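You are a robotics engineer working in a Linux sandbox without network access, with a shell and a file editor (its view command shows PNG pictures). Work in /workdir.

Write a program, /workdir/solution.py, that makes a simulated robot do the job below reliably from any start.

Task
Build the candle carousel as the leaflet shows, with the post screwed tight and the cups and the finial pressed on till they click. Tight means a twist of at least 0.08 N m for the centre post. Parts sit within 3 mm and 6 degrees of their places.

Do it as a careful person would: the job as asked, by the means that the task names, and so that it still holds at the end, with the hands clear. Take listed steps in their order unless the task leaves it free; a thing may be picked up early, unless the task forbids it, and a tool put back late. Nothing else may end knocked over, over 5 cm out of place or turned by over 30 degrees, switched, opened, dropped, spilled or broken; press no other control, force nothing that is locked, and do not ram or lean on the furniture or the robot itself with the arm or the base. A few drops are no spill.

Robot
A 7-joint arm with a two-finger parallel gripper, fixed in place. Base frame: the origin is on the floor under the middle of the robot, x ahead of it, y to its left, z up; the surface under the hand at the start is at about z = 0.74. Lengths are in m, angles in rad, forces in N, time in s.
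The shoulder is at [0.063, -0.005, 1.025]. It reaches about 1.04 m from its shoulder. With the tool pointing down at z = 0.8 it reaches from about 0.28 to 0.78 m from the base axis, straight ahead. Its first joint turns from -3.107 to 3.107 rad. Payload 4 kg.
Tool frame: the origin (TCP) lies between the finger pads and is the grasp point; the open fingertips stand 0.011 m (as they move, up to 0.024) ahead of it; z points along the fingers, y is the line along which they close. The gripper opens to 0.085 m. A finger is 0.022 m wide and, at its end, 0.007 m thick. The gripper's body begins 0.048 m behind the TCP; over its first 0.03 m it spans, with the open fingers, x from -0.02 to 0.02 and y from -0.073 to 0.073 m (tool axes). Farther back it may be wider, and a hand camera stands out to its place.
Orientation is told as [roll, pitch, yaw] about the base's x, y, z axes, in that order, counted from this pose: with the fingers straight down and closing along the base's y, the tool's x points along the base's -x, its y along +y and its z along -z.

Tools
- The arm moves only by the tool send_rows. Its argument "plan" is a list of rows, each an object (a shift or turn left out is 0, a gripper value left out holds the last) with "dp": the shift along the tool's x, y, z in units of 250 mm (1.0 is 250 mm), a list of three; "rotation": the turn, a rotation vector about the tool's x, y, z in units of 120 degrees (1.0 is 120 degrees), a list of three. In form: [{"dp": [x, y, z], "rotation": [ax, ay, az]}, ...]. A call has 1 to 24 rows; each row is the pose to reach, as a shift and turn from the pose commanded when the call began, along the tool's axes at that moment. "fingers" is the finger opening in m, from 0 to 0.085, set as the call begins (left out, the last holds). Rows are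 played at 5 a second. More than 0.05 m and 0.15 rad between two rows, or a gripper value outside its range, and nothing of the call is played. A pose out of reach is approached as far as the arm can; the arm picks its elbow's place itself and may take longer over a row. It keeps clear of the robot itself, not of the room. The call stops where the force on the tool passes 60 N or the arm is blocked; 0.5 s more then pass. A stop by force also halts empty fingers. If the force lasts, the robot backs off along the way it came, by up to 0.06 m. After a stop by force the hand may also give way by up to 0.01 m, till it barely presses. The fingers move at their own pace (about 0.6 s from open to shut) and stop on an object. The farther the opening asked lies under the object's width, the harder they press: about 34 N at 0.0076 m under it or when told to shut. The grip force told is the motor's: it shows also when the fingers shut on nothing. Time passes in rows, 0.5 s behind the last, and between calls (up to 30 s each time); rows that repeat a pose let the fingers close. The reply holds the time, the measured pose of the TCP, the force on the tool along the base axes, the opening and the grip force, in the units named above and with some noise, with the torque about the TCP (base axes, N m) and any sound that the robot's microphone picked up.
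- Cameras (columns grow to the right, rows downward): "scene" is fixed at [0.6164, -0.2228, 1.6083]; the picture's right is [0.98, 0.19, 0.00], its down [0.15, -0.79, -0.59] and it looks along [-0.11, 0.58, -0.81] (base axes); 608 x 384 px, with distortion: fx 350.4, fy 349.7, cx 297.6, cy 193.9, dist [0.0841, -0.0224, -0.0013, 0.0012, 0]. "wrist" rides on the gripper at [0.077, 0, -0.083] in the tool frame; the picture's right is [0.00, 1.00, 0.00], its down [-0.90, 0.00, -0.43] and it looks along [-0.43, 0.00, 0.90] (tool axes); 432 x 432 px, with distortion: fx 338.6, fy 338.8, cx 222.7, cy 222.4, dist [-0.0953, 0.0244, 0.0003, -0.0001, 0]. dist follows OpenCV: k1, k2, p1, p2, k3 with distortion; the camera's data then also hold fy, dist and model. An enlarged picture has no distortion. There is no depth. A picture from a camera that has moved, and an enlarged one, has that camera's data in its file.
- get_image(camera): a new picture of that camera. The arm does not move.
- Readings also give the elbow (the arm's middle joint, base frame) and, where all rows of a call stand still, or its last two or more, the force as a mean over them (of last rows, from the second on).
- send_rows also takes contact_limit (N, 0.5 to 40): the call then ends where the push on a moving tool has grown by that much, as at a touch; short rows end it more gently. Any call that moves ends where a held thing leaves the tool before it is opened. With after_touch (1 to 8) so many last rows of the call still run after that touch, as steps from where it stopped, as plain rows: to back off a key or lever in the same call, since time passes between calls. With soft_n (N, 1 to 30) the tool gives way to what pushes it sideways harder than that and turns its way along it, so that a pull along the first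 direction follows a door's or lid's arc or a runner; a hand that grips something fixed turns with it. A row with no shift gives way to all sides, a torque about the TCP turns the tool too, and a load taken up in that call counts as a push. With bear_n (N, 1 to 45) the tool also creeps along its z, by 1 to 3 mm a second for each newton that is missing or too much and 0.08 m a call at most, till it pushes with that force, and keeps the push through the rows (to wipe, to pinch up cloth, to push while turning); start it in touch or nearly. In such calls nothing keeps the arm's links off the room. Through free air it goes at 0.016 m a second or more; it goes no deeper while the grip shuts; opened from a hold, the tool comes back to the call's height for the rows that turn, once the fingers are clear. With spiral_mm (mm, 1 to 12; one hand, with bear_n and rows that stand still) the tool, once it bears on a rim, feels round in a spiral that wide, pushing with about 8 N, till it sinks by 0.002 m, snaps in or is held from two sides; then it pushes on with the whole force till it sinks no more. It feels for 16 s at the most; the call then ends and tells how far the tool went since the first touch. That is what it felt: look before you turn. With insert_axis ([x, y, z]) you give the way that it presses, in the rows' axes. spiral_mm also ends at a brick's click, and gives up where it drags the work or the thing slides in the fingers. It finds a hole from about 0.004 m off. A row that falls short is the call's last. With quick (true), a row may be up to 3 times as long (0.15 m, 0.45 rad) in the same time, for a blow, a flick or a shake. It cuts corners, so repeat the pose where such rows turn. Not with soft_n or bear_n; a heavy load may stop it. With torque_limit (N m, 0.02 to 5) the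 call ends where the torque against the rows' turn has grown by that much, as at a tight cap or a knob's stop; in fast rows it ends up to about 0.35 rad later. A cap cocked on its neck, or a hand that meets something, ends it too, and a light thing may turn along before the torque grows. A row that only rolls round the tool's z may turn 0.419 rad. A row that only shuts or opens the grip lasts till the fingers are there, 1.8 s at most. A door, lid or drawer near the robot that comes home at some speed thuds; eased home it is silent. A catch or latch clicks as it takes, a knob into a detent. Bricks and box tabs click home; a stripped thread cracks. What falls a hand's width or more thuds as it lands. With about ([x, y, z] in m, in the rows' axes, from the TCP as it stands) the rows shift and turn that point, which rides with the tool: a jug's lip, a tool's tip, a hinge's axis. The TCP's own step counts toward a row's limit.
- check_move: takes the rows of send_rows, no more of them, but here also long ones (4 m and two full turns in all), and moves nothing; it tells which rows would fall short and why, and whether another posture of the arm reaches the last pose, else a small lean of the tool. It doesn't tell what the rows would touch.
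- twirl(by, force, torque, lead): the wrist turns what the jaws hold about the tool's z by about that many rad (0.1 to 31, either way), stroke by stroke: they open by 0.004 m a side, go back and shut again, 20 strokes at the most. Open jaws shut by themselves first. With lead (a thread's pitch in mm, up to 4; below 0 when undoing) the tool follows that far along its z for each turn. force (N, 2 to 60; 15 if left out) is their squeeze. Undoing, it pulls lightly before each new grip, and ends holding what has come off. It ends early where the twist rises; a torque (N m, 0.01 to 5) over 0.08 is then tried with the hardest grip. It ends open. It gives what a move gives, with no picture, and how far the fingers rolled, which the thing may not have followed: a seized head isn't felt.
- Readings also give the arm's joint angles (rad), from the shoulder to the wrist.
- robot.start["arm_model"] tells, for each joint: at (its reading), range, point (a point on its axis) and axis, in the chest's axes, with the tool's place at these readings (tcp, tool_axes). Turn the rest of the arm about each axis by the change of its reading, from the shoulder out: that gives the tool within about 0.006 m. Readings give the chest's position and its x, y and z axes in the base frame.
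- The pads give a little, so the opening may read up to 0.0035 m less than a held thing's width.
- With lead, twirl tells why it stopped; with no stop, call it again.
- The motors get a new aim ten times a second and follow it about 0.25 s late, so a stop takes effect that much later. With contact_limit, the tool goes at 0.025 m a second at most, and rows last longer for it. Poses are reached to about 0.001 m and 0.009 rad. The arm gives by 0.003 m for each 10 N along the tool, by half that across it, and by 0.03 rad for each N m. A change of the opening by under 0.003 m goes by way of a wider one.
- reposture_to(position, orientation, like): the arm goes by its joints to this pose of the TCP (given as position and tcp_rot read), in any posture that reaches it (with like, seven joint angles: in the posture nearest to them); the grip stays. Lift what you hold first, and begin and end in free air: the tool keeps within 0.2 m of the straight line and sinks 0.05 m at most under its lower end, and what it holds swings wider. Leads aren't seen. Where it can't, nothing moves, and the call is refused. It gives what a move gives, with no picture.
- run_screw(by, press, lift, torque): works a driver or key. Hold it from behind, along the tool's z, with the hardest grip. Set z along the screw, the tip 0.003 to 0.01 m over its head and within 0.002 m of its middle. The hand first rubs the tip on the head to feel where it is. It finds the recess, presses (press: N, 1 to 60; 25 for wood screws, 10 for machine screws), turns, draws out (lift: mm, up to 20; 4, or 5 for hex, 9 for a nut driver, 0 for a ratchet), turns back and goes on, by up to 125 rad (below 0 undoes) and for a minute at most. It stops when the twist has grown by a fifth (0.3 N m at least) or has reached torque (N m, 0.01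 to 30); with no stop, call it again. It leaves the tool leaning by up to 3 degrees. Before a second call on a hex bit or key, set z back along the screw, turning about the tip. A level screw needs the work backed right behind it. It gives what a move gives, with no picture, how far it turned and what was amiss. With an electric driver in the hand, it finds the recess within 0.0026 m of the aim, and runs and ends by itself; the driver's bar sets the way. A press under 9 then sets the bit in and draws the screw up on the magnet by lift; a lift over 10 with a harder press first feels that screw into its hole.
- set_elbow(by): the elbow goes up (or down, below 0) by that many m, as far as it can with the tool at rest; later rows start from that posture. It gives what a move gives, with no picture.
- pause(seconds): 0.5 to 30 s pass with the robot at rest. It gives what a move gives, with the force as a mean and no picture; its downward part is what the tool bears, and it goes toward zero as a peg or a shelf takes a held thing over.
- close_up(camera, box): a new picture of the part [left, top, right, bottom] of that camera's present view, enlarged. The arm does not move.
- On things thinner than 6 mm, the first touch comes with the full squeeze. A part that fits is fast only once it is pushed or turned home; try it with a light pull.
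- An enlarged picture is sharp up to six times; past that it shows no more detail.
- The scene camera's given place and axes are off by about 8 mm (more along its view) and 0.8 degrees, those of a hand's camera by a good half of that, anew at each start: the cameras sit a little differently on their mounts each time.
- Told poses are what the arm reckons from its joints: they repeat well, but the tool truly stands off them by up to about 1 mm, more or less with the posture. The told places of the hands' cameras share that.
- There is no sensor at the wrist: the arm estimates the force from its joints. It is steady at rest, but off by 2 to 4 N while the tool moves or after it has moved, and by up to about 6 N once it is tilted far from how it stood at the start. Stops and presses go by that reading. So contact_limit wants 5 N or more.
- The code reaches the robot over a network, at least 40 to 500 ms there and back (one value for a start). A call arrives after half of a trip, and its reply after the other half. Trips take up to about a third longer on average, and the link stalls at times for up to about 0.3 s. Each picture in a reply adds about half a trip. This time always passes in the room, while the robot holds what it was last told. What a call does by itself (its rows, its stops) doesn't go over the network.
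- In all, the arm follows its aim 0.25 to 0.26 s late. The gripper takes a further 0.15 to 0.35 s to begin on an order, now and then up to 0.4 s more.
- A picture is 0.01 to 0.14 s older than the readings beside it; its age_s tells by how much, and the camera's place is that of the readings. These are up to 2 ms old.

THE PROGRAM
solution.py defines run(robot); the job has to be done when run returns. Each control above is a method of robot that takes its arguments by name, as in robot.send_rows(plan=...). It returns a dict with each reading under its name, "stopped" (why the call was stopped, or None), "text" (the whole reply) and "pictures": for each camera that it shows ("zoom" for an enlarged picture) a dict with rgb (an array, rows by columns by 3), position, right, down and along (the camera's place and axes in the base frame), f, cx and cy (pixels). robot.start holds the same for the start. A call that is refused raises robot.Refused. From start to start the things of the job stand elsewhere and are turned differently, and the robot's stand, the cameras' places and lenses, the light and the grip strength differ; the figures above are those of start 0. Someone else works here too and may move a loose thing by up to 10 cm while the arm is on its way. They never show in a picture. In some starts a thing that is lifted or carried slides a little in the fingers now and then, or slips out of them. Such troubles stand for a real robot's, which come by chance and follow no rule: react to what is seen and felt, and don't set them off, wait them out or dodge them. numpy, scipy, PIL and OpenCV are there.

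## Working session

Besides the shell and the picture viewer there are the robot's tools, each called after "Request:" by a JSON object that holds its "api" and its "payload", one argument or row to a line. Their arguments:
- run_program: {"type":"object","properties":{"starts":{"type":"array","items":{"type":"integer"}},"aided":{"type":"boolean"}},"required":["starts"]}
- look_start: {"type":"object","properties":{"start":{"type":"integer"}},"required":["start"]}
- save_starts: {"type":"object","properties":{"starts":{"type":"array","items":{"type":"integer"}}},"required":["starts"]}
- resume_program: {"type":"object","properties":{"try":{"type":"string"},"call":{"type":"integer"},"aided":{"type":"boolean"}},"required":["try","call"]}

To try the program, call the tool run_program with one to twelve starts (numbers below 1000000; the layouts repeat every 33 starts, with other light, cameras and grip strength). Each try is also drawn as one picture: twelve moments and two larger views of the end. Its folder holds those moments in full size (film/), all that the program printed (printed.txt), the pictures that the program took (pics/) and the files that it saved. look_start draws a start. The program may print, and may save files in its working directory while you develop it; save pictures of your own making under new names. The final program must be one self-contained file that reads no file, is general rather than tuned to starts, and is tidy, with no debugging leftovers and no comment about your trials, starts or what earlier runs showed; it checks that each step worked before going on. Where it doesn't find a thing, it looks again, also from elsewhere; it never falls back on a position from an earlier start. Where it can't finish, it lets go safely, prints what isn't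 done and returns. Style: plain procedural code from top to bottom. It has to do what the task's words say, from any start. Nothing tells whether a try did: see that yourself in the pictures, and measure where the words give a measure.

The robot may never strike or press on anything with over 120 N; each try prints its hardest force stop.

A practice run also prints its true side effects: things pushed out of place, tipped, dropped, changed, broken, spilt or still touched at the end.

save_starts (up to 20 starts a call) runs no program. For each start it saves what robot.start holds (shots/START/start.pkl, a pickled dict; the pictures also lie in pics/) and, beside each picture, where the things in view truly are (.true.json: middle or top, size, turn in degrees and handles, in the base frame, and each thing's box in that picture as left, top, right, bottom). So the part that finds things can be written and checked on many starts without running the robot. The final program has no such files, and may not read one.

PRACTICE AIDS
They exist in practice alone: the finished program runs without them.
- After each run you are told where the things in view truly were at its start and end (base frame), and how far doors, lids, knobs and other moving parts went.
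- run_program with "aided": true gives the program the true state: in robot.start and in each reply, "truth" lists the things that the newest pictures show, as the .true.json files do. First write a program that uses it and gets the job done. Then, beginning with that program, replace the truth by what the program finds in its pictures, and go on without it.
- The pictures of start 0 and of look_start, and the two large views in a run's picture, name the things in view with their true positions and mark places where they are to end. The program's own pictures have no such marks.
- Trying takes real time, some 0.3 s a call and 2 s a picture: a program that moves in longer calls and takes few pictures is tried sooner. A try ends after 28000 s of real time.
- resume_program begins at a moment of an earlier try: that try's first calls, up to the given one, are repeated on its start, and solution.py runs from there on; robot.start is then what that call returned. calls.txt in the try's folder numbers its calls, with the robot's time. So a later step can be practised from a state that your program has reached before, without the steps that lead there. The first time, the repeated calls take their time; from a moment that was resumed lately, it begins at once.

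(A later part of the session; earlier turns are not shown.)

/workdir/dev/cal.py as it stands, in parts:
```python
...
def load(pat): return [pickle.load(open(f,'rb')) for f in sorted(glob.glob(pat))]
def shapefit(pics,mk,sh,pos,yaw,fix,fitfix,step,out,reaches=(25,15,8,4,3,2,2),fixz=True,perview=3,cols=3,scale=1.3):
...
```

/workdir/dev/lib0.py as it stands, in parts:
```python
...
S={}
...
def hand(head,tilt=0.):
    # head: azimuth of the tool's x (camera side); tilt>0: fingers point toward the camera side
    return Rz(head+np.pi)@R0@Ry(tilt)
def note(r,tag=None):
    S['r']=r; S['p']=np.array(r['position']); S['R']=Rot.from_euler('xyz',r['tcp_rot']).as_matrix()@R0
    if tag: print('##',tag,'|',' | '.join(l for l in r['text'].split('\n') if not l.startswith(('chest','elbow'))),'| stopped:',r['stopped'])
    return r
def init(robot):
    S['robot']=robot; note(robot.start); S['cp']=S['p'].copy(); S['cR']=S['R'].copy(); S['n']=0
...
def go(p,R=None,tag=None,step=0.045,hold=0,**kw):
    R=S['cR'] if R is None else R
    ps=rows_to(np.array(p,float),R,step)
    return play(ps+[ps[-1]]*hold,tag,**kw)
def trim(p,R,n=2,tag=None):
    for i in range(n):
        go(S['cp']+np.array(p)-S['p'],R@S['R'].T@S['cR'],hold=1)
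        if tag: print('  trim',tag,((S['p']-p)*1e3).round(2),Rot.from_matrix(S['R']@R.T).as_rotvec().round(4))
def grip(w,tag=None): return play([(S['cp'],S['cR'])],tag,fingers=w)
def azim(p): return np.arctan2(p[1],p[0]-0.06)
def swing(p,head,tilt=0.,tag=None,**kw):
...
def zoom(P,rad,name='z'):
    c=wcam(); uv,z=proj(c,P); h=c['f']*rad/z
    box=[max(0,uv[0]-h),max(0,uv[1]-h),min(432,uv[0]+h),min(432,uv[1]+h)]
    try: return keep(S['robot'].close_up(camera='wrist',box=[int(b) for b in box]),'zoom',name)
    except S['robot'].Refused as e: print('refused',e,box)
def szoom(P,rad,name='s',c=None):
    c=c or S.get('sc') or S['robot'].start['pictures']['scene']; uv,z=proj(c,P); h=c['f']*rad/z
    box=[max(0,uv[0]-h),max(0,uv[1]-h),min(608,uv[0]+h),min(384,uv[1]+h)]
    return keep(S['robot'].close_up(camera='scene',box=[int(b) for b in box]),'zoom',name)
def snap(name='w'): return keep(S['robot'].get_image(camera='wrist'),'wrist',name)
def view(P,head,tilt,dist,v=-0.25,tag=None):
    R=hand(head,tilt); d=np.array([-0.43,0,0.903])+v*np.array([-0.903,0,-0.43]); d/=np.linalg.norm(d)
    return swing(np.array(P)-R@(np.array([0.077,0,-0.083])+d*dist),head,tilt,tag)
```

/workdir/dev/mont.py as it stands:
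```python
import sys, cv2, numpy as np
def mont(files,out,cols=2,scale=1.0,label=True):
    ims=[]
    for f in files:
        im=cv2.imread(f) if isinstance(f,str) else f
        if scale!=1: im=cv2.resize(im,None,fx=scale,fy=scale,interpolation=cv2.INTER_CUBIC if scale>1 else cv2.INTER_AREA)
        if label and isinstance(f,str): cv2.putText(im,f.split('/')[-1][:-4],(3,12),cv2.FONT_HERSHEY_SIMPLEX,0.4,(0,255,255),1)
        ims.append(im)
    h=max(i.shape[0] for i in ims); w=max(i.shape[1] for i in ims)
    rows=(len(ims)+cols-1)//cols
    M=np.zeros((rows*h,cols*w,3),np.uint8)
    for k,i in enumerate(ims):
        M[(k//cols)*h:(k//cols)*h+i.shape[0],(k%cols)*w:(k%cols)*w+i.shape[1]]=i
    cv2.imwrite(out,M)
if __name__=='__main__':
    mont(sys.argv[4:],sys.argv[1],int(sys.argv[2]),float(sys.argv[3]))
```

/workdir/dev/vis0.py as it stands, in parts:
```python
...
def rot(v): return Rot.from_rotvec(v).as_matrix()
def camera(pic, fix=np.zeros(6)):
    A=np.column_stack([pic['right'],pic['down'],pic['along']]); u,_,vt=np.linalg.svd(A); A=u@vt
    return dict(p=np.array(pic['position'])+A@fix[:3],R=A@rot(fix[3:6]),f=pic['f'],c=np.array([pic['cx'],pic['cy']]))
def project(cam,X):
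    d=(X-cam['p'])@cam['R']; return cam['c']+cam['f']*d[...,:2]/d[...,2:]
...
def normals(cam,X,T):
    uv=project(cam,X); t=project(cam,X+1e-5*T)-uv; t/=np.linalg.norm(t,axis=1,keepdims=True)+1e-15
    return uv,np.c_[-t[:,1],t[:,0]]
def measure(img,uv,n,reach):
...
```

View /workdir/tmp/a.png

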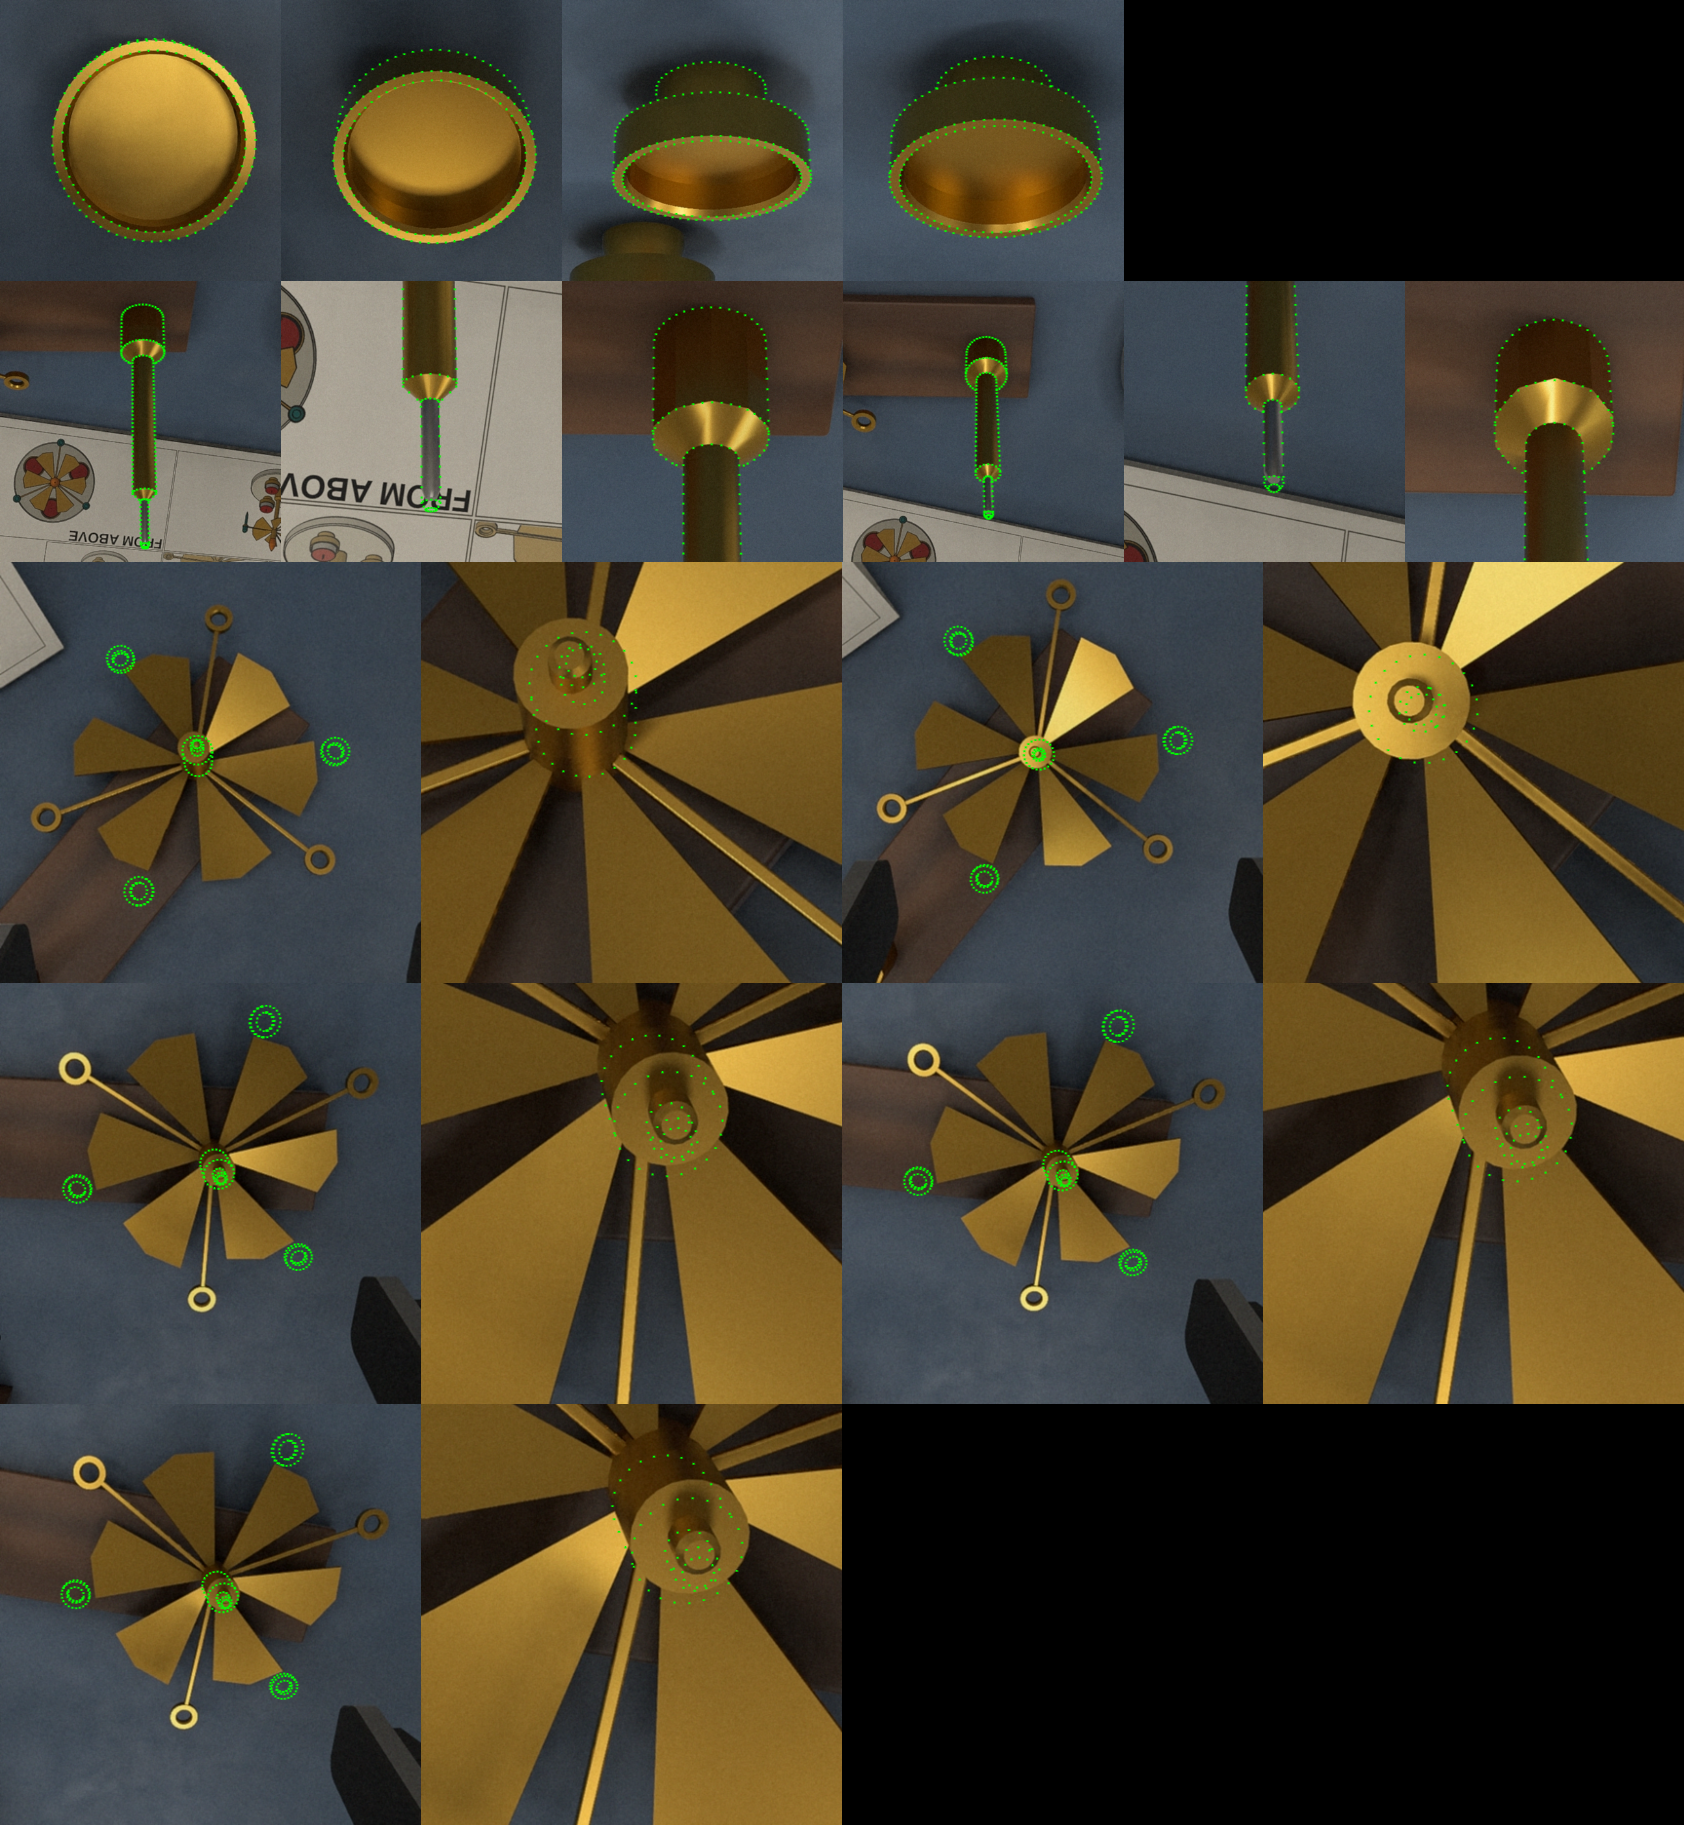

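```bash
cd /workdir; cat > dev/cal4.py <<'E'
from cal import *
fix=np.array([-3.076,0.283,-3.748,-3.15,4.752,4.713])/1e3; z=0.74; O=(0,0,0)
P=load('runs/004_start3/*fan.pkl')+load('runs/003_start3/01[23]_z.pkl')
def back(i,u,v,z):
    c=camera(P[i],fix); d=c['R']@np.r_[(np.array([u,v])/0.975-c['c'])/c['f'],1]; return c['p']+d*(z-c['p'][2])/d[2]
for zz in (0.77,0.775):
  for i,q in ((0,[(218,56),(46,255),(320,297)]),(4,[(75,86),(362,100),(202,316)])):
    X=np.array([back(i,*a,zz) for a in q]); m=X.mean(0); print(m,np.linalg.norm(X-m,axis=1),np.degrees(np.arctan2(*(X-m).T[1::-1])))
x=shapefit(P[:6]+P[10:],lambda s:[([(s[0],12),(s[0],s[1]),(s[2],s[1]),(s[2],s[3]),(s[4],s[5])],O)]+[([(s[6],s[8]),(s[7],s[8]),(s[7],s[9]),(s[6],s[9]),(s[6],s[8])],(s[10]*np.cos(a),s[10]*np.sin(a),0)) for a in np.radians([0,120,240])],[7.5,35,3,42.5,2,44,4.5,7.5,7,10,82],[m[0],m[1],0.761],np.arctan2(*(X-m)[0,1::-1]),fix,False,0.002,'tmp/t3.png',reaches=(10,8,6,4,3,2,2),cols=4,scale=0.975)
c=x[6:9]/1e3; yaw=x[9]/1e3
# blades
def wire(b):
    b=b.reshape(5,3)/1e3; X=[];T=[]
    for k in range(6):
        R=rot([0,0,yaw+k*np.pi/3])
        for i,n in enumerate((14,5,5,14)):
            t=(np.arange(n)[:,None]+.5)/n; X.append((b[i]+t*(b[i+1]-b[i]))@R.T+c); T.append(np.tile((b[i+1]-b[i])@R.T,(n,1)))
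    return np.vstack(X),np.vstack(T)
B=np.array([(back(2,u-842,v-562,0.771)-c)@rot([0,0,yaw]) for u,v in [(1046,735),(1081,637),(1117,651),(1133,689),(1050,742)]])*1e3
k=np.floor(np.arctan2(B[2,1],B[2,0])/(np.pi/3)); B=B@rot([0,0,k*np.pi/3]); print(B)
for sg in (1,-1):
  b=B.copy(); b[:,2]+=sg*np.array([1,9,0,-9,-1]); b=b.ravel()
  for reach in (15,10,8,5,3,2,2):
    D=[]
    for i in (0,2,4,6,10):
        cam=camera(P[i],fix); uv,nn=normals(cam,*wire(b)); off,w=measure(P[i]['rgb'].astype(np.float32),uv,nn,reach); D.append((cam,uv+off[:,None]*nn,nn,w))
    b0=b.copy()
    r=least_squares(lambda b:np.concatenate([w*((project(cam,wire(b)[0])-q)*nn).sum(1) for cam,q,nn,w in D]+[(b-b0)*.1]),b,loss='cauchy',f_scale=reach/5); b=r.x
  print(sg,r.cost,'\n',b.reshape(5,3)@rot([0,0,np.pi/6]))
E
time python3 dev/cal4.py
```

```text
[0.801 0.108 0.77 ] [0.086 0.086 0.086] [  -1.474  118.437 -121.493]
[0.801 0.108 0.77 ] [0.086 0.086 0.086] [ 118.507   -1.483 -121.495]
[0.799 0.108 0.775] [0.084 0.084 0.085] [  -1.474  118.437 -121.493]
[0.801 0.109 0.775] [0.084 0.084 0.084] [ 118.507   -1.483 -121.495]
fix [-3.076  0.283 -3.748 -3.15   4.752  4.713] pos [800.557 107.958 761.   ] yaw 118.5298475277218 
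shape [ 8.013 35.479  2.991 42.424  1.993 43.488  6.143  6.16   5.622  8.487 83.938] 
perview [[0.1, -0.03, 0.08], [-0.02, -0.14, -0.04], [-0.01, -0.08, 0.08], [-0.17, -0.24, 0.02], [0.02, 0.24, -0.12], [0.1, 0.04, -0.01], [-0.03, 0.07, -0.1], [0.02, 0.14, -0.0]]
[[ 8.193  6.495 10.   ]
 [45.113 48.796 10.   ]
 [60.558 34.712 10.   ]
 [61.331 12.472 10.   ]
 [ 8.836  2.148 10.   ]]
1 51.54275262107766 
 [[  5.244   1.152   7.849]
 [ 62.089  19.285  15.419]
 [ 68.129  -0.304   7.558]
 [ 61.964 -19.963  -0.326]
 [  4.514  -1.124   7.34 ]]
-1 53.174303245025165 
 [[ 20.931   6.151   9.085]
 [ 62.094  19.289  15.4  ]
 [ 68.129  -0.306   7.549]
 [ 61.959 -19.972  -0.284]
 [ -7.734   2.911   8.933]]
real	0m10.977s
user	0m19.066s
sys	0m0.112s
```

View /workdir/tmp/t3.png

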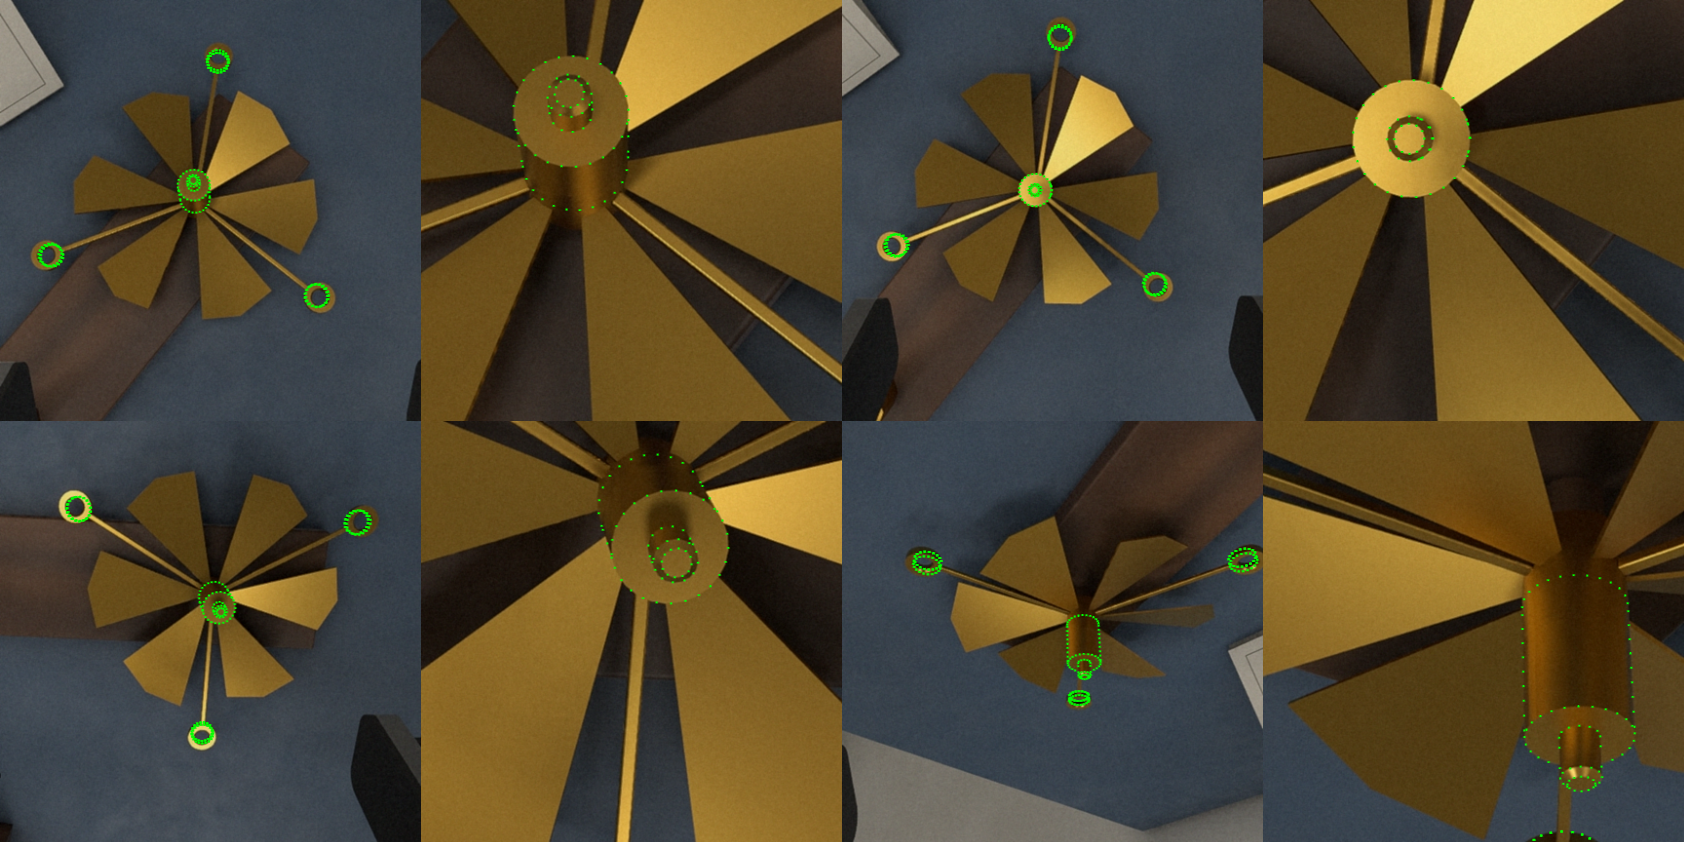

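```bash
cd /workdir; cat > dev/cal5.py <<'E'
from cal import *
fix=np.array([-3.076,0.283,-3.748,-3.15,4.752,4.713])/1e3; z=0.74; O=(0,0,0)
P=load('runs/004_start3/*fan.pkl')+load('runs/003_start3/01[23]_z.pkl')
x=shapefit(P[:6]+P[10:],lambda s:[([(s[0],12),(s[0],s[1]),(s[2],s[1]),(s[2],s[3]),(s[4],s[5])],O)]+[([(s[6],s[8]),(s[7],s[8]),(s[7],s[9]),(s[6],s[9]),(s[6],s[8])],(s[10]*np.cos(a),s[10]*np.sin(a),0)) for a in np.radians([0,120,240])],[8,36,3,43,2,44,4.3,7.5,6,9,86],[0.80056,0.10796,0.7605],np.radians(118.53),fix,False,0.002,'tmp/t3.png',reaches=(3,2,2),cols=4,scale=0.975)
E
python3 dev/cal5.py
cat > dev/e3.py <<'E'
def tip(w): return 0.011+0.93*(np.sqrt(0.05715**2-(w/2-0.005)**2)-0.043)
def V(xy,z): return np.array([xy[0],xy[1],z])
def run(robot):
    init(robot)
    foot=np.array([0.5182,0.2836]); post=np.array([0.6684,0.1894]); 
    h=azim(post)
    swing(V(post,0.95),h,0,fingers=0.04); trim(V(post,0.95),hand(h),tag='t'); snap('post_hover')
    go(V(post,0.857),step=0.02,tag='down'); trim(V(post,0.857),hand(h),tag='t'); snap('post_pre')
    grip(0,'grip'); snap('post_grip')
    go(S['cp']+[0,0,0.04],step=0.01,tag='lift'); snap('post_held'); szoom(V(post,0.77),0.05)
    go(S['cp']+[0,0,0.02])
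    h=azim(foot)
    swing(V(foot,0.857+0.05),h); go(V(foot,0.857+0.022),step=0.01); trim(V(foot,0.857+0.022),hand(h),tag='t'); snap('post_over'); zoom(V(foot,0.78),0.04,'post_over'); szoom(V(post,0.77),0.03)
    go(S['cp']-[0,0,0.022],step=0.002,contact_limit=6,tag='touch'); snap('post_touch')
    for i in range(3):
        r=note(robot.twirl(by=31,force=15,torque=0.12,lead=1.0),'twirl'); snap('twirled'); print(r['truth'] if 'truth' in r else None)
        if 'twist' in r['text']: break
E
cat dev/lib0.py dev/e3.py > solution.py
```

```text
fix [-3.076  0.283 -3.748 -3.15   4.752  4.713] pos [800.573 107.971 760.5  ] yaw 118.38095105291083 
shape [ 8.017 35.87   2.992 42.817  1.994 43.879  4.383  7.981  5.98   9.829 85.963] 
perview [[0.15, -0.01, 0.05], [-0.01, -0.14, -0.04], [0.02, -0.08, -0.01], [-0.18, -0.25, 0.02], [-0.03, 0.25, -0.16], [0.08, -0.0, 0.0], [-0.08, 0.11, 0.02], [0.05, 0.13, 0.07]]
```

Request:
{"api": "run_program", "payload": {
  "starts": [3],
  "aided": true
}}

```text
start 3: the program ran to its end; ended at 167 s after 28 calls; force stops 0; side effects: none; picture: runs/005_start3/film.png
truly, at the start (base frame, m): carousel foot middle [0.518, 0.283, 0.754], turned -47.0 degrees; tealight middle [0.268, 0.32, 0.749], turned 135.0 degrees; tealight middle [0.21, 0.415, 0.749], turned 52.0 degrees; tealight middle [0.182, 0.339, 0.749], turned -32.0 degrees; carousel fan middle [0.792, 0.095, 0.783], turned -32.0 degrees; hanging drop middle [0.506, 0.076, 0.777], turned -41.0 degrees; hanging drop middle [0.539, 0.046, 0.777], turned -41.0 degrees; hanging drop middle [0.573, 0.015, 0.778], turned -41.0 degrees; brass cup middle [0.467, 0.469, 0.752], turned -92.0 degrees; brass cup middle [0.327, 0.515, 0.752], turned 27.0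 degrees; brass cup middle [0.356, 0.424, 0.752], turned -23.0 degrees; centre post middle [0.668, 0.189, 0.822], turned -32.0 degrees; flame finial middle [0.47, 0.155, 0.758], turned 161.0 degrees; drop block middle [0.539, 0.046, 0.757], turned -41.0 degrees; peg board middle [0.749, 0.139, 0.76], turned -32.0 degrees
truly, at the end (base frame, m): carousel foot middle [0.518, 0.283, 0.754], turned -47.0 degrees; tealight middle [0.268, 0.32, 0.749], turned 135.0 degrees; tealight middle [0.21, 0.415, 0.749], turned 52.0 degrees; tealight middle [0.182, 0.339, 0.749], turned -32.0 degrees; carousel fan middle [0.792, 0.094, 0.783], turned -32.0 degrees; hanging drop middle [0.506, 0.076, 0.777], turned -41.0 degrees; hanging drop middle [0.539, 0.046, 0.777], turned -41.0 degrees; hanging drop middle [0.573, 0.015, 0.778], turned -41.0 degrees; brass cup middle [0.467, 0.469, 0.752], turned -92.0 degrees; brass cup middle [0.327, 0.515, 0.752], turned 27.0 degrees; brass cup middle [0.356, 0.424, 0.752], turned -23.0 degrees; centre post middle [0.518, 0.283, 0.826], turned -9.0 degrees; flame finial middle [0.47, 0.155, 0.758], turned 161.0 degrees; drop block middle [0.539, 0.046, 0.757], turned -41.0 degrees; peg board middle [0.749, 0.139, 0.76], turned -32.0 degrees; leaflet middle [0.799, 0.419, 0.873], turned -48.0 degrees
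: 0.0 | joint angles: [0.693, 0.71, 0.237, 1.443, -0.176, 1.005, -1.314] | fingers rolled: 9.634 | strokes: 7 | stopped: the twist at the wrist rose to the torque asked for | stopped: the twist at the wrist rose to the torque asked for
[{'name': 'carousel foot', 'centre': [0.518, 0.283, 0.754], 'size': [0.172, 0.172, 0.028], 'yaw': -47.0, 'tilt': 0, 'foot_top_z': [0.74, 0.768]}, {'name': 'tealight', 'centre': [0.268, 0.32, 0.749], 'size': [0.038, 0.038, 0.018], 'yaw': 135.0, 'tilt': 0, 'foot_top_z': [0.74, 0.758]}, {'name': 'tealight', 'centre': [0.21, 0.415, 0.749], 'size': [0.038, 0.038, 0.018], 'yaw': 52.0, 'tilt': 0, 'foot_top_z': [0.74, 0.758]}, {'name': 'tealight', 'centre': [0.182, 0.339, 0.749], 'size': [0.038, 0.038, 0.018], 'yaw': -32.0, 'tilt': 0, 'foot_top_z': [0.74, 0.758]}, {'name': 'carousel fan', 'centre': [0.792, 0.094, 0.783], 'size': [0.164, 0.158, 0.044], 'yaw': -32.0, 'tilt': 0, 'foot_top_z': [0.761, 0.805]}, {'name': 'hanging drop', 'centre': [0.506, 0.076, 0.777], 'size': [0.014, 0.014, 0.063], 'yaw': -41.0, 'tilt': 0, 'foot_top_z': [0.746, 0.809]}, {'name': 'hanging drop', 'centre': [0.539, 0.046, 0.777], 'size': [0.014, 0.014, 0.063], 'yaw': -41.0, 'tilt': 0, 'foot_top_z': [0.746, 0.809]}, {'name': 'hanging drop', 'centre': [0.573, 0.015, 0.778], 'size': [0.014, 0.014, 0.063], 'yaw': -41.0, 'tilt': 2, 'foot_top_z': [0.746, 0.809]}, {'name': 'brass cup', 'centre': [0.467, 0.469, 0.752], 'size': [0.045, 0.045, 0.024], 'yaw': -92.0, 'tilt': 0, 'foot_top_z': [0.74, 0.764]}, {'name': 'brass cup', 'centre': [0.327, 0.515, 0.752], 'size': [0.045, 0.045, 0.024], 'yaw': 27.0, 'tilt': 0, 'foot_top_z': [0.74, 0.764]}, {'name': 'brass cup', 'centre': [0.356, 0.424, 0.752], 'size': [0.045, 0.045, 0.024], 'yaw': -23.0, 'tilt': 0, 'foot_top_z': [0.74, 0.764]},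 {'name': 'centre post', 'centre': [0.518, 0.283, 0.826], 'size': [0.026, 0.026, 0.14], 'yaw': -9.0, 'tilt': 0, 'foot_top_z': [0.756, 0.896]}, {'name': 'flame finial', 'centre': [0.47, 0.155, 0.758], 'size': [0.02, 0.02, 0.036], 'yaw': 161.0, 'tilt': 0, 'foot_top_z': [0.74, 0.776]}, {'name': 'drop block', 'centre': [0.539, 0.046, 0.757], 'size': [0.13, 0.05, 0.034], 'yaw': -41.0, 'tilt': 0, 'foot_top_z': [0.74, 0.774]}, {'name': 'peg board', 'centre': [0.749, 0.139, 0.76], 'size': [0.25, 0.07, 0.041], 'yaw': -32.0, 'tilt': 0, 'foot_top_z': [0.74, 0.781]}, {'name': 'leaflet', 'centre': [0.799, 0.419, 0.873], 'size': [0.42, 0.193, 0.265], 'yaw': -48.0, 'tilt': 0, 'foot_top_z': [0.74, 1.005]}]
```

```bash
cd /workdir; cat > dev/p.sh <<'E'
#!/bin/bash
d=${1:-$(ls -d runs/* | tail -1)}
sed -E 's/\| joint angles: [^|]*//; s/\| joints allow[^|]*//; s/\| stopped: None//; s/position: /p/; s/tcp_rot: /r/; s/ft_force: /F/; s/wrist_torque: /T/' $d/printed.txt
E
chmod +x dev/p.sh; dev/p.sh | cut -c1-700
```

```text
  trim t [ 0.1  0.8 -0.1] [ 0.0019  0.0006 -0.0032]
  trim t [-0.2 -0.5 -0.6] [0.0019 0.0006 0.0058]
## down | clock: 11.2 | p[0.6685, 0.1894, 0.8567] | r[-0.002, -0.002, -2.834] | F[-0.7, -1.6, 2.8] | T[0.26, 0.02, -0.11] | width: 0.0401 | grasp_force: 0.1 
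     err mm [ 0.1  0.  -0.3] rad [0.0032 0.0031 0.0014]
  trim t [0.1 0.2 0.1] [ 0.0019  0.0006 -0.0032]
  trim t [ 0.2 -0.4  0. ] [-0.0055 -0.0059  0.0018]
## grip | clock: 15.8 | p[0.6686, 0.1891, 0.8568] | r[0.006, 0.003, -2.838] | F[-1.1, -1.7, 1.8] | mean force: [-1.1, -1.68, 1.81] | T[0.26, -0.02, -0.08] | width: 0.012 | grasp_force: 22.3 
     err mm [ 0.4 -0.1 -0.4] rad [ 0.0003 -0.001  -0.    ]
## lift | clock: 18.1 | p[0.6679, 0.1897, 0.8976] | r[0.006, 0.003, -2.838] | F[-0.9, -2.1, 0.6] | T[0.35, 0.01, -0.12] | width: 0.012 | grasp_force: 22.8 
     err mm [-0.3  0.5  0.4] rad [ 0.0003 -0.001  -0.    ]
  trim t [-0.4 -0.2  0. ] [ 0.      0.     -0.0006]
  trim t [-0.4 -0.2 -0.1] [ 0.      0.     -0.0006]
## touch | clock: 30.2 | p[0.5185, 0.2831, 0.865] | r[0.002, 0.0, -2.588] | F[-2.6, 0.9, 1.8] | T[-0.09, -0.11, -0.01] | width: 0.012 | grasp_force: 23.0 | stopped in row 10: the force on the tool changed by as much as was asked; the commanded pose now lies on the row's line, as far along as the tool got | stopped: stopped in row 10: the force on the tool changed by as much as was asked; the commanded pose now lies on the row's line, as far along as the tool got
     err mm [-0.3 -0.9  7.8] rad [-0.0017 -0.0011 -0.0019]
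## twirl | clock: 92.5 | p[0.5185, 0.2828, 0.8634] | r[0.0, -0.012, 0.204] | F[-0.5, -1.6, 2.1] | mean force: [-0.39, -1.53, 2.06] | T[0.25, -0.01, -0.08] | width: 0.0192 | grasp_force: 0.0 | fingers rolled: 16.057 | strokes: 6 
[{'name': 'carousel foot', 'centre': [0.518, 0.283, 0.754], 'size': [0.172, 0.172, 0.028], 'yaw': -47.0, 'tilt': 0, 'foot_top_z': [0.74, 0.768]}, {'name': 'tealight', 'centre': [0.268, 0.32, 0.749], 'size': [0.038, 0.038, 0.018], 'yaw': 135.0, 'tilt': 0, 'foot_top_z': [0.74, 0.758]}, {'name': 'tealight', 'centre': [0.21, 0.415, 0.749], 'size': [0.038, 0.038, 0.018], 'yaw': 52.0, 'tilt': 0, 'foot_top_z': [0.74, 0.758]}, {'name': 'tealight', 'centre': [0.182, 0.339, 0.749], 'size': [0.038, 0.038, 0.018], 'yaw': -32.0, 'tilt': 0, 'foot_top_z': [0.74, 0.758]}, {'name': 'carousel fan', 'centre': [0.792, 0.094, 0.783], 'size': [0.164, 0.158, 0.044], 'yaw': -32.0, 'tilt': 0, 'foot_top_z': [0.761, 0
## twirl | clock: 166.5 | p[0.5177, 0.2833, 0.8647] | r[-0.002, 0.005, 2.243] | F[0.4, -1.5, 0.4] | mean force: [0.3, -1.31, 0.46] | T[0.19, 0.2, -0.04] | width: 0.0192 | grasp_force: 0.0 | fingers rolled: 9.634 | strokes: 7 | stopped: the twist at the wrist rose to the torque asked for | stopped: the twist at the wrist rose to the torque asked for
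[{'name': 'carousel foot', 'centre': [0.518, 0.283, 0.754], 'size': [0.172, 0.172, 0.028], 'yaw': -47.0, 'tilt': 0, 'foot_top_z': [0.74, 0.768]}, {'name': 'tealight', 'centre': [0.268, 0.32, 0.749], 'size': [0.038, 0.038, 0.018], 'yaw': 135.0, 'tilt': 0, 'foot_top_z': [0.74, 0.758]}, {'name': 'tealight', 'centre': [0.21, 0.415, 0.749], 'size': [0.038, 0.038, 0.018], 'yaw': 52.0, 'tilt': 0, 'foot_top_z': [0.74, 0.758]}, {'name': 'tealight', 'centre': [0.182, 0.339, 0.749], 'size': [0.038, 0.038, 0.018], 'yaw': -32.0, 'tilt': 0, 'foot_top_z': [0.74, 0.758]}, {'name': 'carousel fan', 'centre': [0.792, 0.094, 0.783], 'size': [0.164, 0.158, 0.044], 'yaw': -32.0, 'tilt': 0, 'foot_top_z': [0.761, 0
```

```bash
cd /workdir; cat runs/005_start3/calls.txt | tail -8; python3 dev/mont.py tmp/a.png 4 0.75 $(ls runs/005_start3/pics/*.png | tail -n +3)
```

```text
21 26.7 s close_up
22 27.2 s close_up
23 30.2 s send_rows
24 30.5 s get_image
25 92.5 s twirl
26 92.8 s get_image
27 166.5 s twirl
28 166.8 s get_image
```

View /workdir/tmp/a.png

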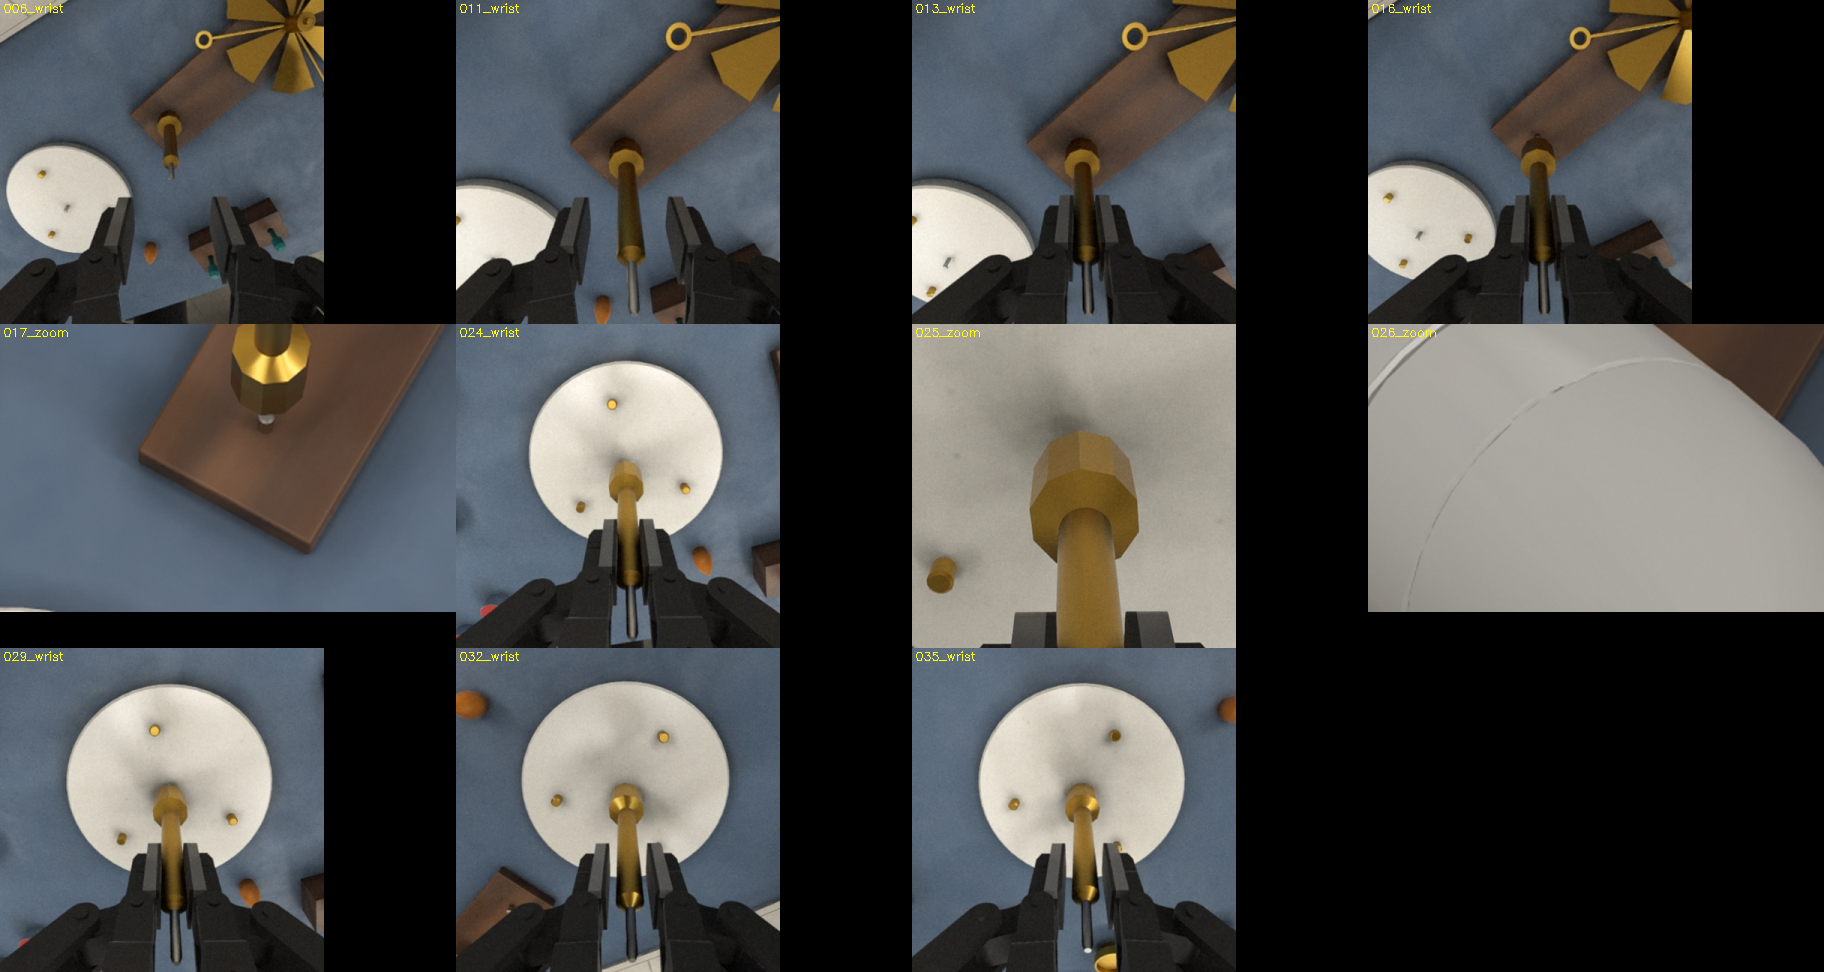

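```bash
cd /workdir; cat > dev/e4.py <<'E'
def tip(w): return 0.011+0.93*(np.sqrt(0.05715**2-(w/2-0.005)**2)-0.043)
def V(xy,z): return np.array([xy[0],xy[1],z])
def ptrim(p):
    go(S['cp']+p-S['p'],hold=1); print('  ptrim',((S['p']-p)*1e3).round(2))
def tr(name,d,near): print('TRUTH',[(t['centre'],t['yaw'],t['tilt'],t['foot_top_z']) for t in d['truth'] if name in t['name'] and np.linalg.norm(np.array(t['centre'][:2])-near)<0.03])
def run(robot):
    init(robot)
    foot=np.array([0.5182,0.2836]); cup=np.array([0.3565,0.4246]); tea=np.array([0.2686,0.3206]); fin=np.array([0.4703,0.1549]); drop=np.array([0.5393,0.0461]); fan=np.array([0.80057,0.10797])
    go(V(foot,0.96),step=0.02)
    view(V(foot,0.76),azim(foot)+2.4,-0.7,0.33,0.0); zoom(V(foot,0.76),0.02,'gap'); go(S['cp']+[0,0,0.1])
    a=np.radians(-47+210); peg=foot+0.056*np.array([np.cos(a),np.sin(a)])
    h=azim(cup)+1
    swing(V(cup,0.95),h,fingers=0.07); go(V(cup,0.85)); snap('cup_hover'); go(V(cup,0.77),step=0.02); ptrim(V(cup,0.77)); snap('cup_pre'); grip(0,'grip'); go(V(cup,0.95),step=0.03); snap('cup_held'); zoom(S['p']-[0,0,0.012],0.035,'cup_held')
    swing(V(peg,0.95),a); go(V(peg,0.80),step=0.02); ptrim(V(peg,0.80)); d=snap('cup_over'); tr('cup',d,peg)
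    go(S['cp']-[0,0,0.02],step=0.002,contact_limit=5,tag='touch'); d=snap('cup_touch'); tr('cup',d,peg)
    go(S['cp']-[0,0,0.015],step=0.001,contact_limit=20,tag='press'); d=snap('cup_press'); tr('cup',d,peg)
    grip(0.06,'open'); go(V(peg,0.95),step=0.02); d=snap('cup_done'); tr('cup',d,peg)
    h=azim(tea)+1
    z=0.74+0.018-0.007+tip(0.038)
    swing(V(tea,0.95),h,fingers=0.06); go(V(tea,z),step=0.03); ptrim(V(tea,z)); snap('tea_pre'); grip(0.033,'grip'); go(V(tea,0.95),step=0.03); snap('tea_held'); zoom(S['p']-[0,0,0.015],0.03,'tea_held')
    swing(V(peg,0.95),a); go(V(peg,z+0.045),step=0.02); ptrim(V(peg,z+0.045)); d=snap('tea_over'); tr('tea',d,peg)
    go(S['cp']-[0,0,0.02],step=0.002,contact_limit=5,tag='touch'); d=snap('tea_touch'); tr('tea',d,peg)
    grip(0.05,'open'); go(V(peg,0.98),step=0.02); d=snap('tea_done'); tr('tea',d,peg)
    h=azim(fan); t=0.25; R=hand(h,t); g=V(fan,0.7605+0.026); off=R[:,2]*0.012
    swing(g-off+[0,0,0.19],h,t,fingers=0.035); go(g-off+[0,0,0.08]); snap('fan_hover'); go(g-off,step=0.02); ptrim(g-off); snap('fan_pre'); grip(0,'grip'); go(S['cp']+[0,0,0.03],step=0.01,tag='lift');snap('fan_held'); go(S['cp']+[0,0,0.15])
    h2=h+np.radians(-47+30+1.6); R=hand(h2,t); off=R[:,2]*0.012; g=V(foot,0.896+0.026+0.005)
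    swing(g-off+[0,0,0.035],h2,t); go(g-off,step=0.01); ptrim(g-off); d=snap('fan_over'); tr('fan',d,foot); zoom(g,0.03,'fan_over')
    go(S['cp']-[0,0,0.04],step=0.002,contact_limit=5,tag='touch'); d=snap('fan_touch'); tr('fan',d,foot)
    grip(0.03,'open'); go(S['cp']+[0,0,0.06],step=0.02); d=snap('fan_done'); tr('fan',d,foot)
    zf=[t['foot_top_z'][0] for t in d['truth'] if 'fan' in t['name']][0]
    h=azim(fin); z=0.74+0.005+tip(0.02)
    swing(V(fin,0.98),h,fingers=0.04); go(V(fin,z),step=0.03); ptrim(V(fin,z)); snap('fin_pre'); grip(0,'grip'); go(V(fin,0.99),step=0.03); snap('fin_held'); zoom(S['p']-[0,0,0.01],0.03,'fin_held')
    zz=zf+0.044+0.005+z-0.74
    swing(V(foot,0.99),azim(foot)); go(V(foot,zz),step=0.01); ptrim(V(foot,zz)); d=snap('fin_over'); tr('finial',d,foot)
    go(S['cp']-[0,0,0.02],step=0.002,contact_limit=5,tag='touch'); d=snap('fin_touch'); tr('finial',d,foot)
    go(S['cp']-[0,0,0.015],step=0.001,contact_limit=15,tag='press'); d=snap('fin_press'); tr('finial',d,foot)
    grip(0.035,'open'); go(S['cp']+[0,0,0.07],step=0.02); d=snap('fin_done'); tr('finial',d,foot); tr('fan',d,foot)
    h=azim(drop); z=0.746+0.049+tip(0.014)
    swing(V(drop,1.0),h,fingers=0.03); go(V(drop,z),step=0.03); ptrim(V(drop,z)); snap('drop_pre'); grip(0,'grip'); go(V(drop,z+0.04),step=0.01); snap('drop_held'); zoom(S['p']-[0,0,0.035],0.035,'drop_held'); go(V(drop,1.0),step=0.03)
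    a=np.radians(-47+30-120); ring=foot+0.086*np.array([np.cos(a),np.sin(a)]); zz=zf+0.01+0.005+z-0.746
    swing(V(ring,1.0),azim(ring)-1.5); go(V(ring,zz),step=0.01); ptrim(V(ring,zz)); d=snap('drop_over'); tr('hanging',d,ring); zoom(S['p']-[0,0,0.045],0.04,'drop_over')
    S['sc']=robot.get_image(camera='scene')['pictures']['scene']; szoom(V(ring,zf+0.03),0.06)
    go(S['cp']-[0,0,0.06],step=0.003,contact_limit=5,tag='touch'); d=snap('drop_touch'); tr('hanging',d,ring)
    grip(0.028,'open'); go(S['cp']+[0,0,0.07],step=0.02); d=snap('drop_done'); tr('hanging',d,ring); tr('fan',d,foot)
    go(S['cp']+[0,0,0.07]); view(V(foot,zf),azim(foot),0.1,0.3); d=zoom(V(foot,zf),0.11,'top'); tr('fan',d,foot)
E
cat dev/lib0.py dev/e4.py > solution.py
```

```text
(no output)
```

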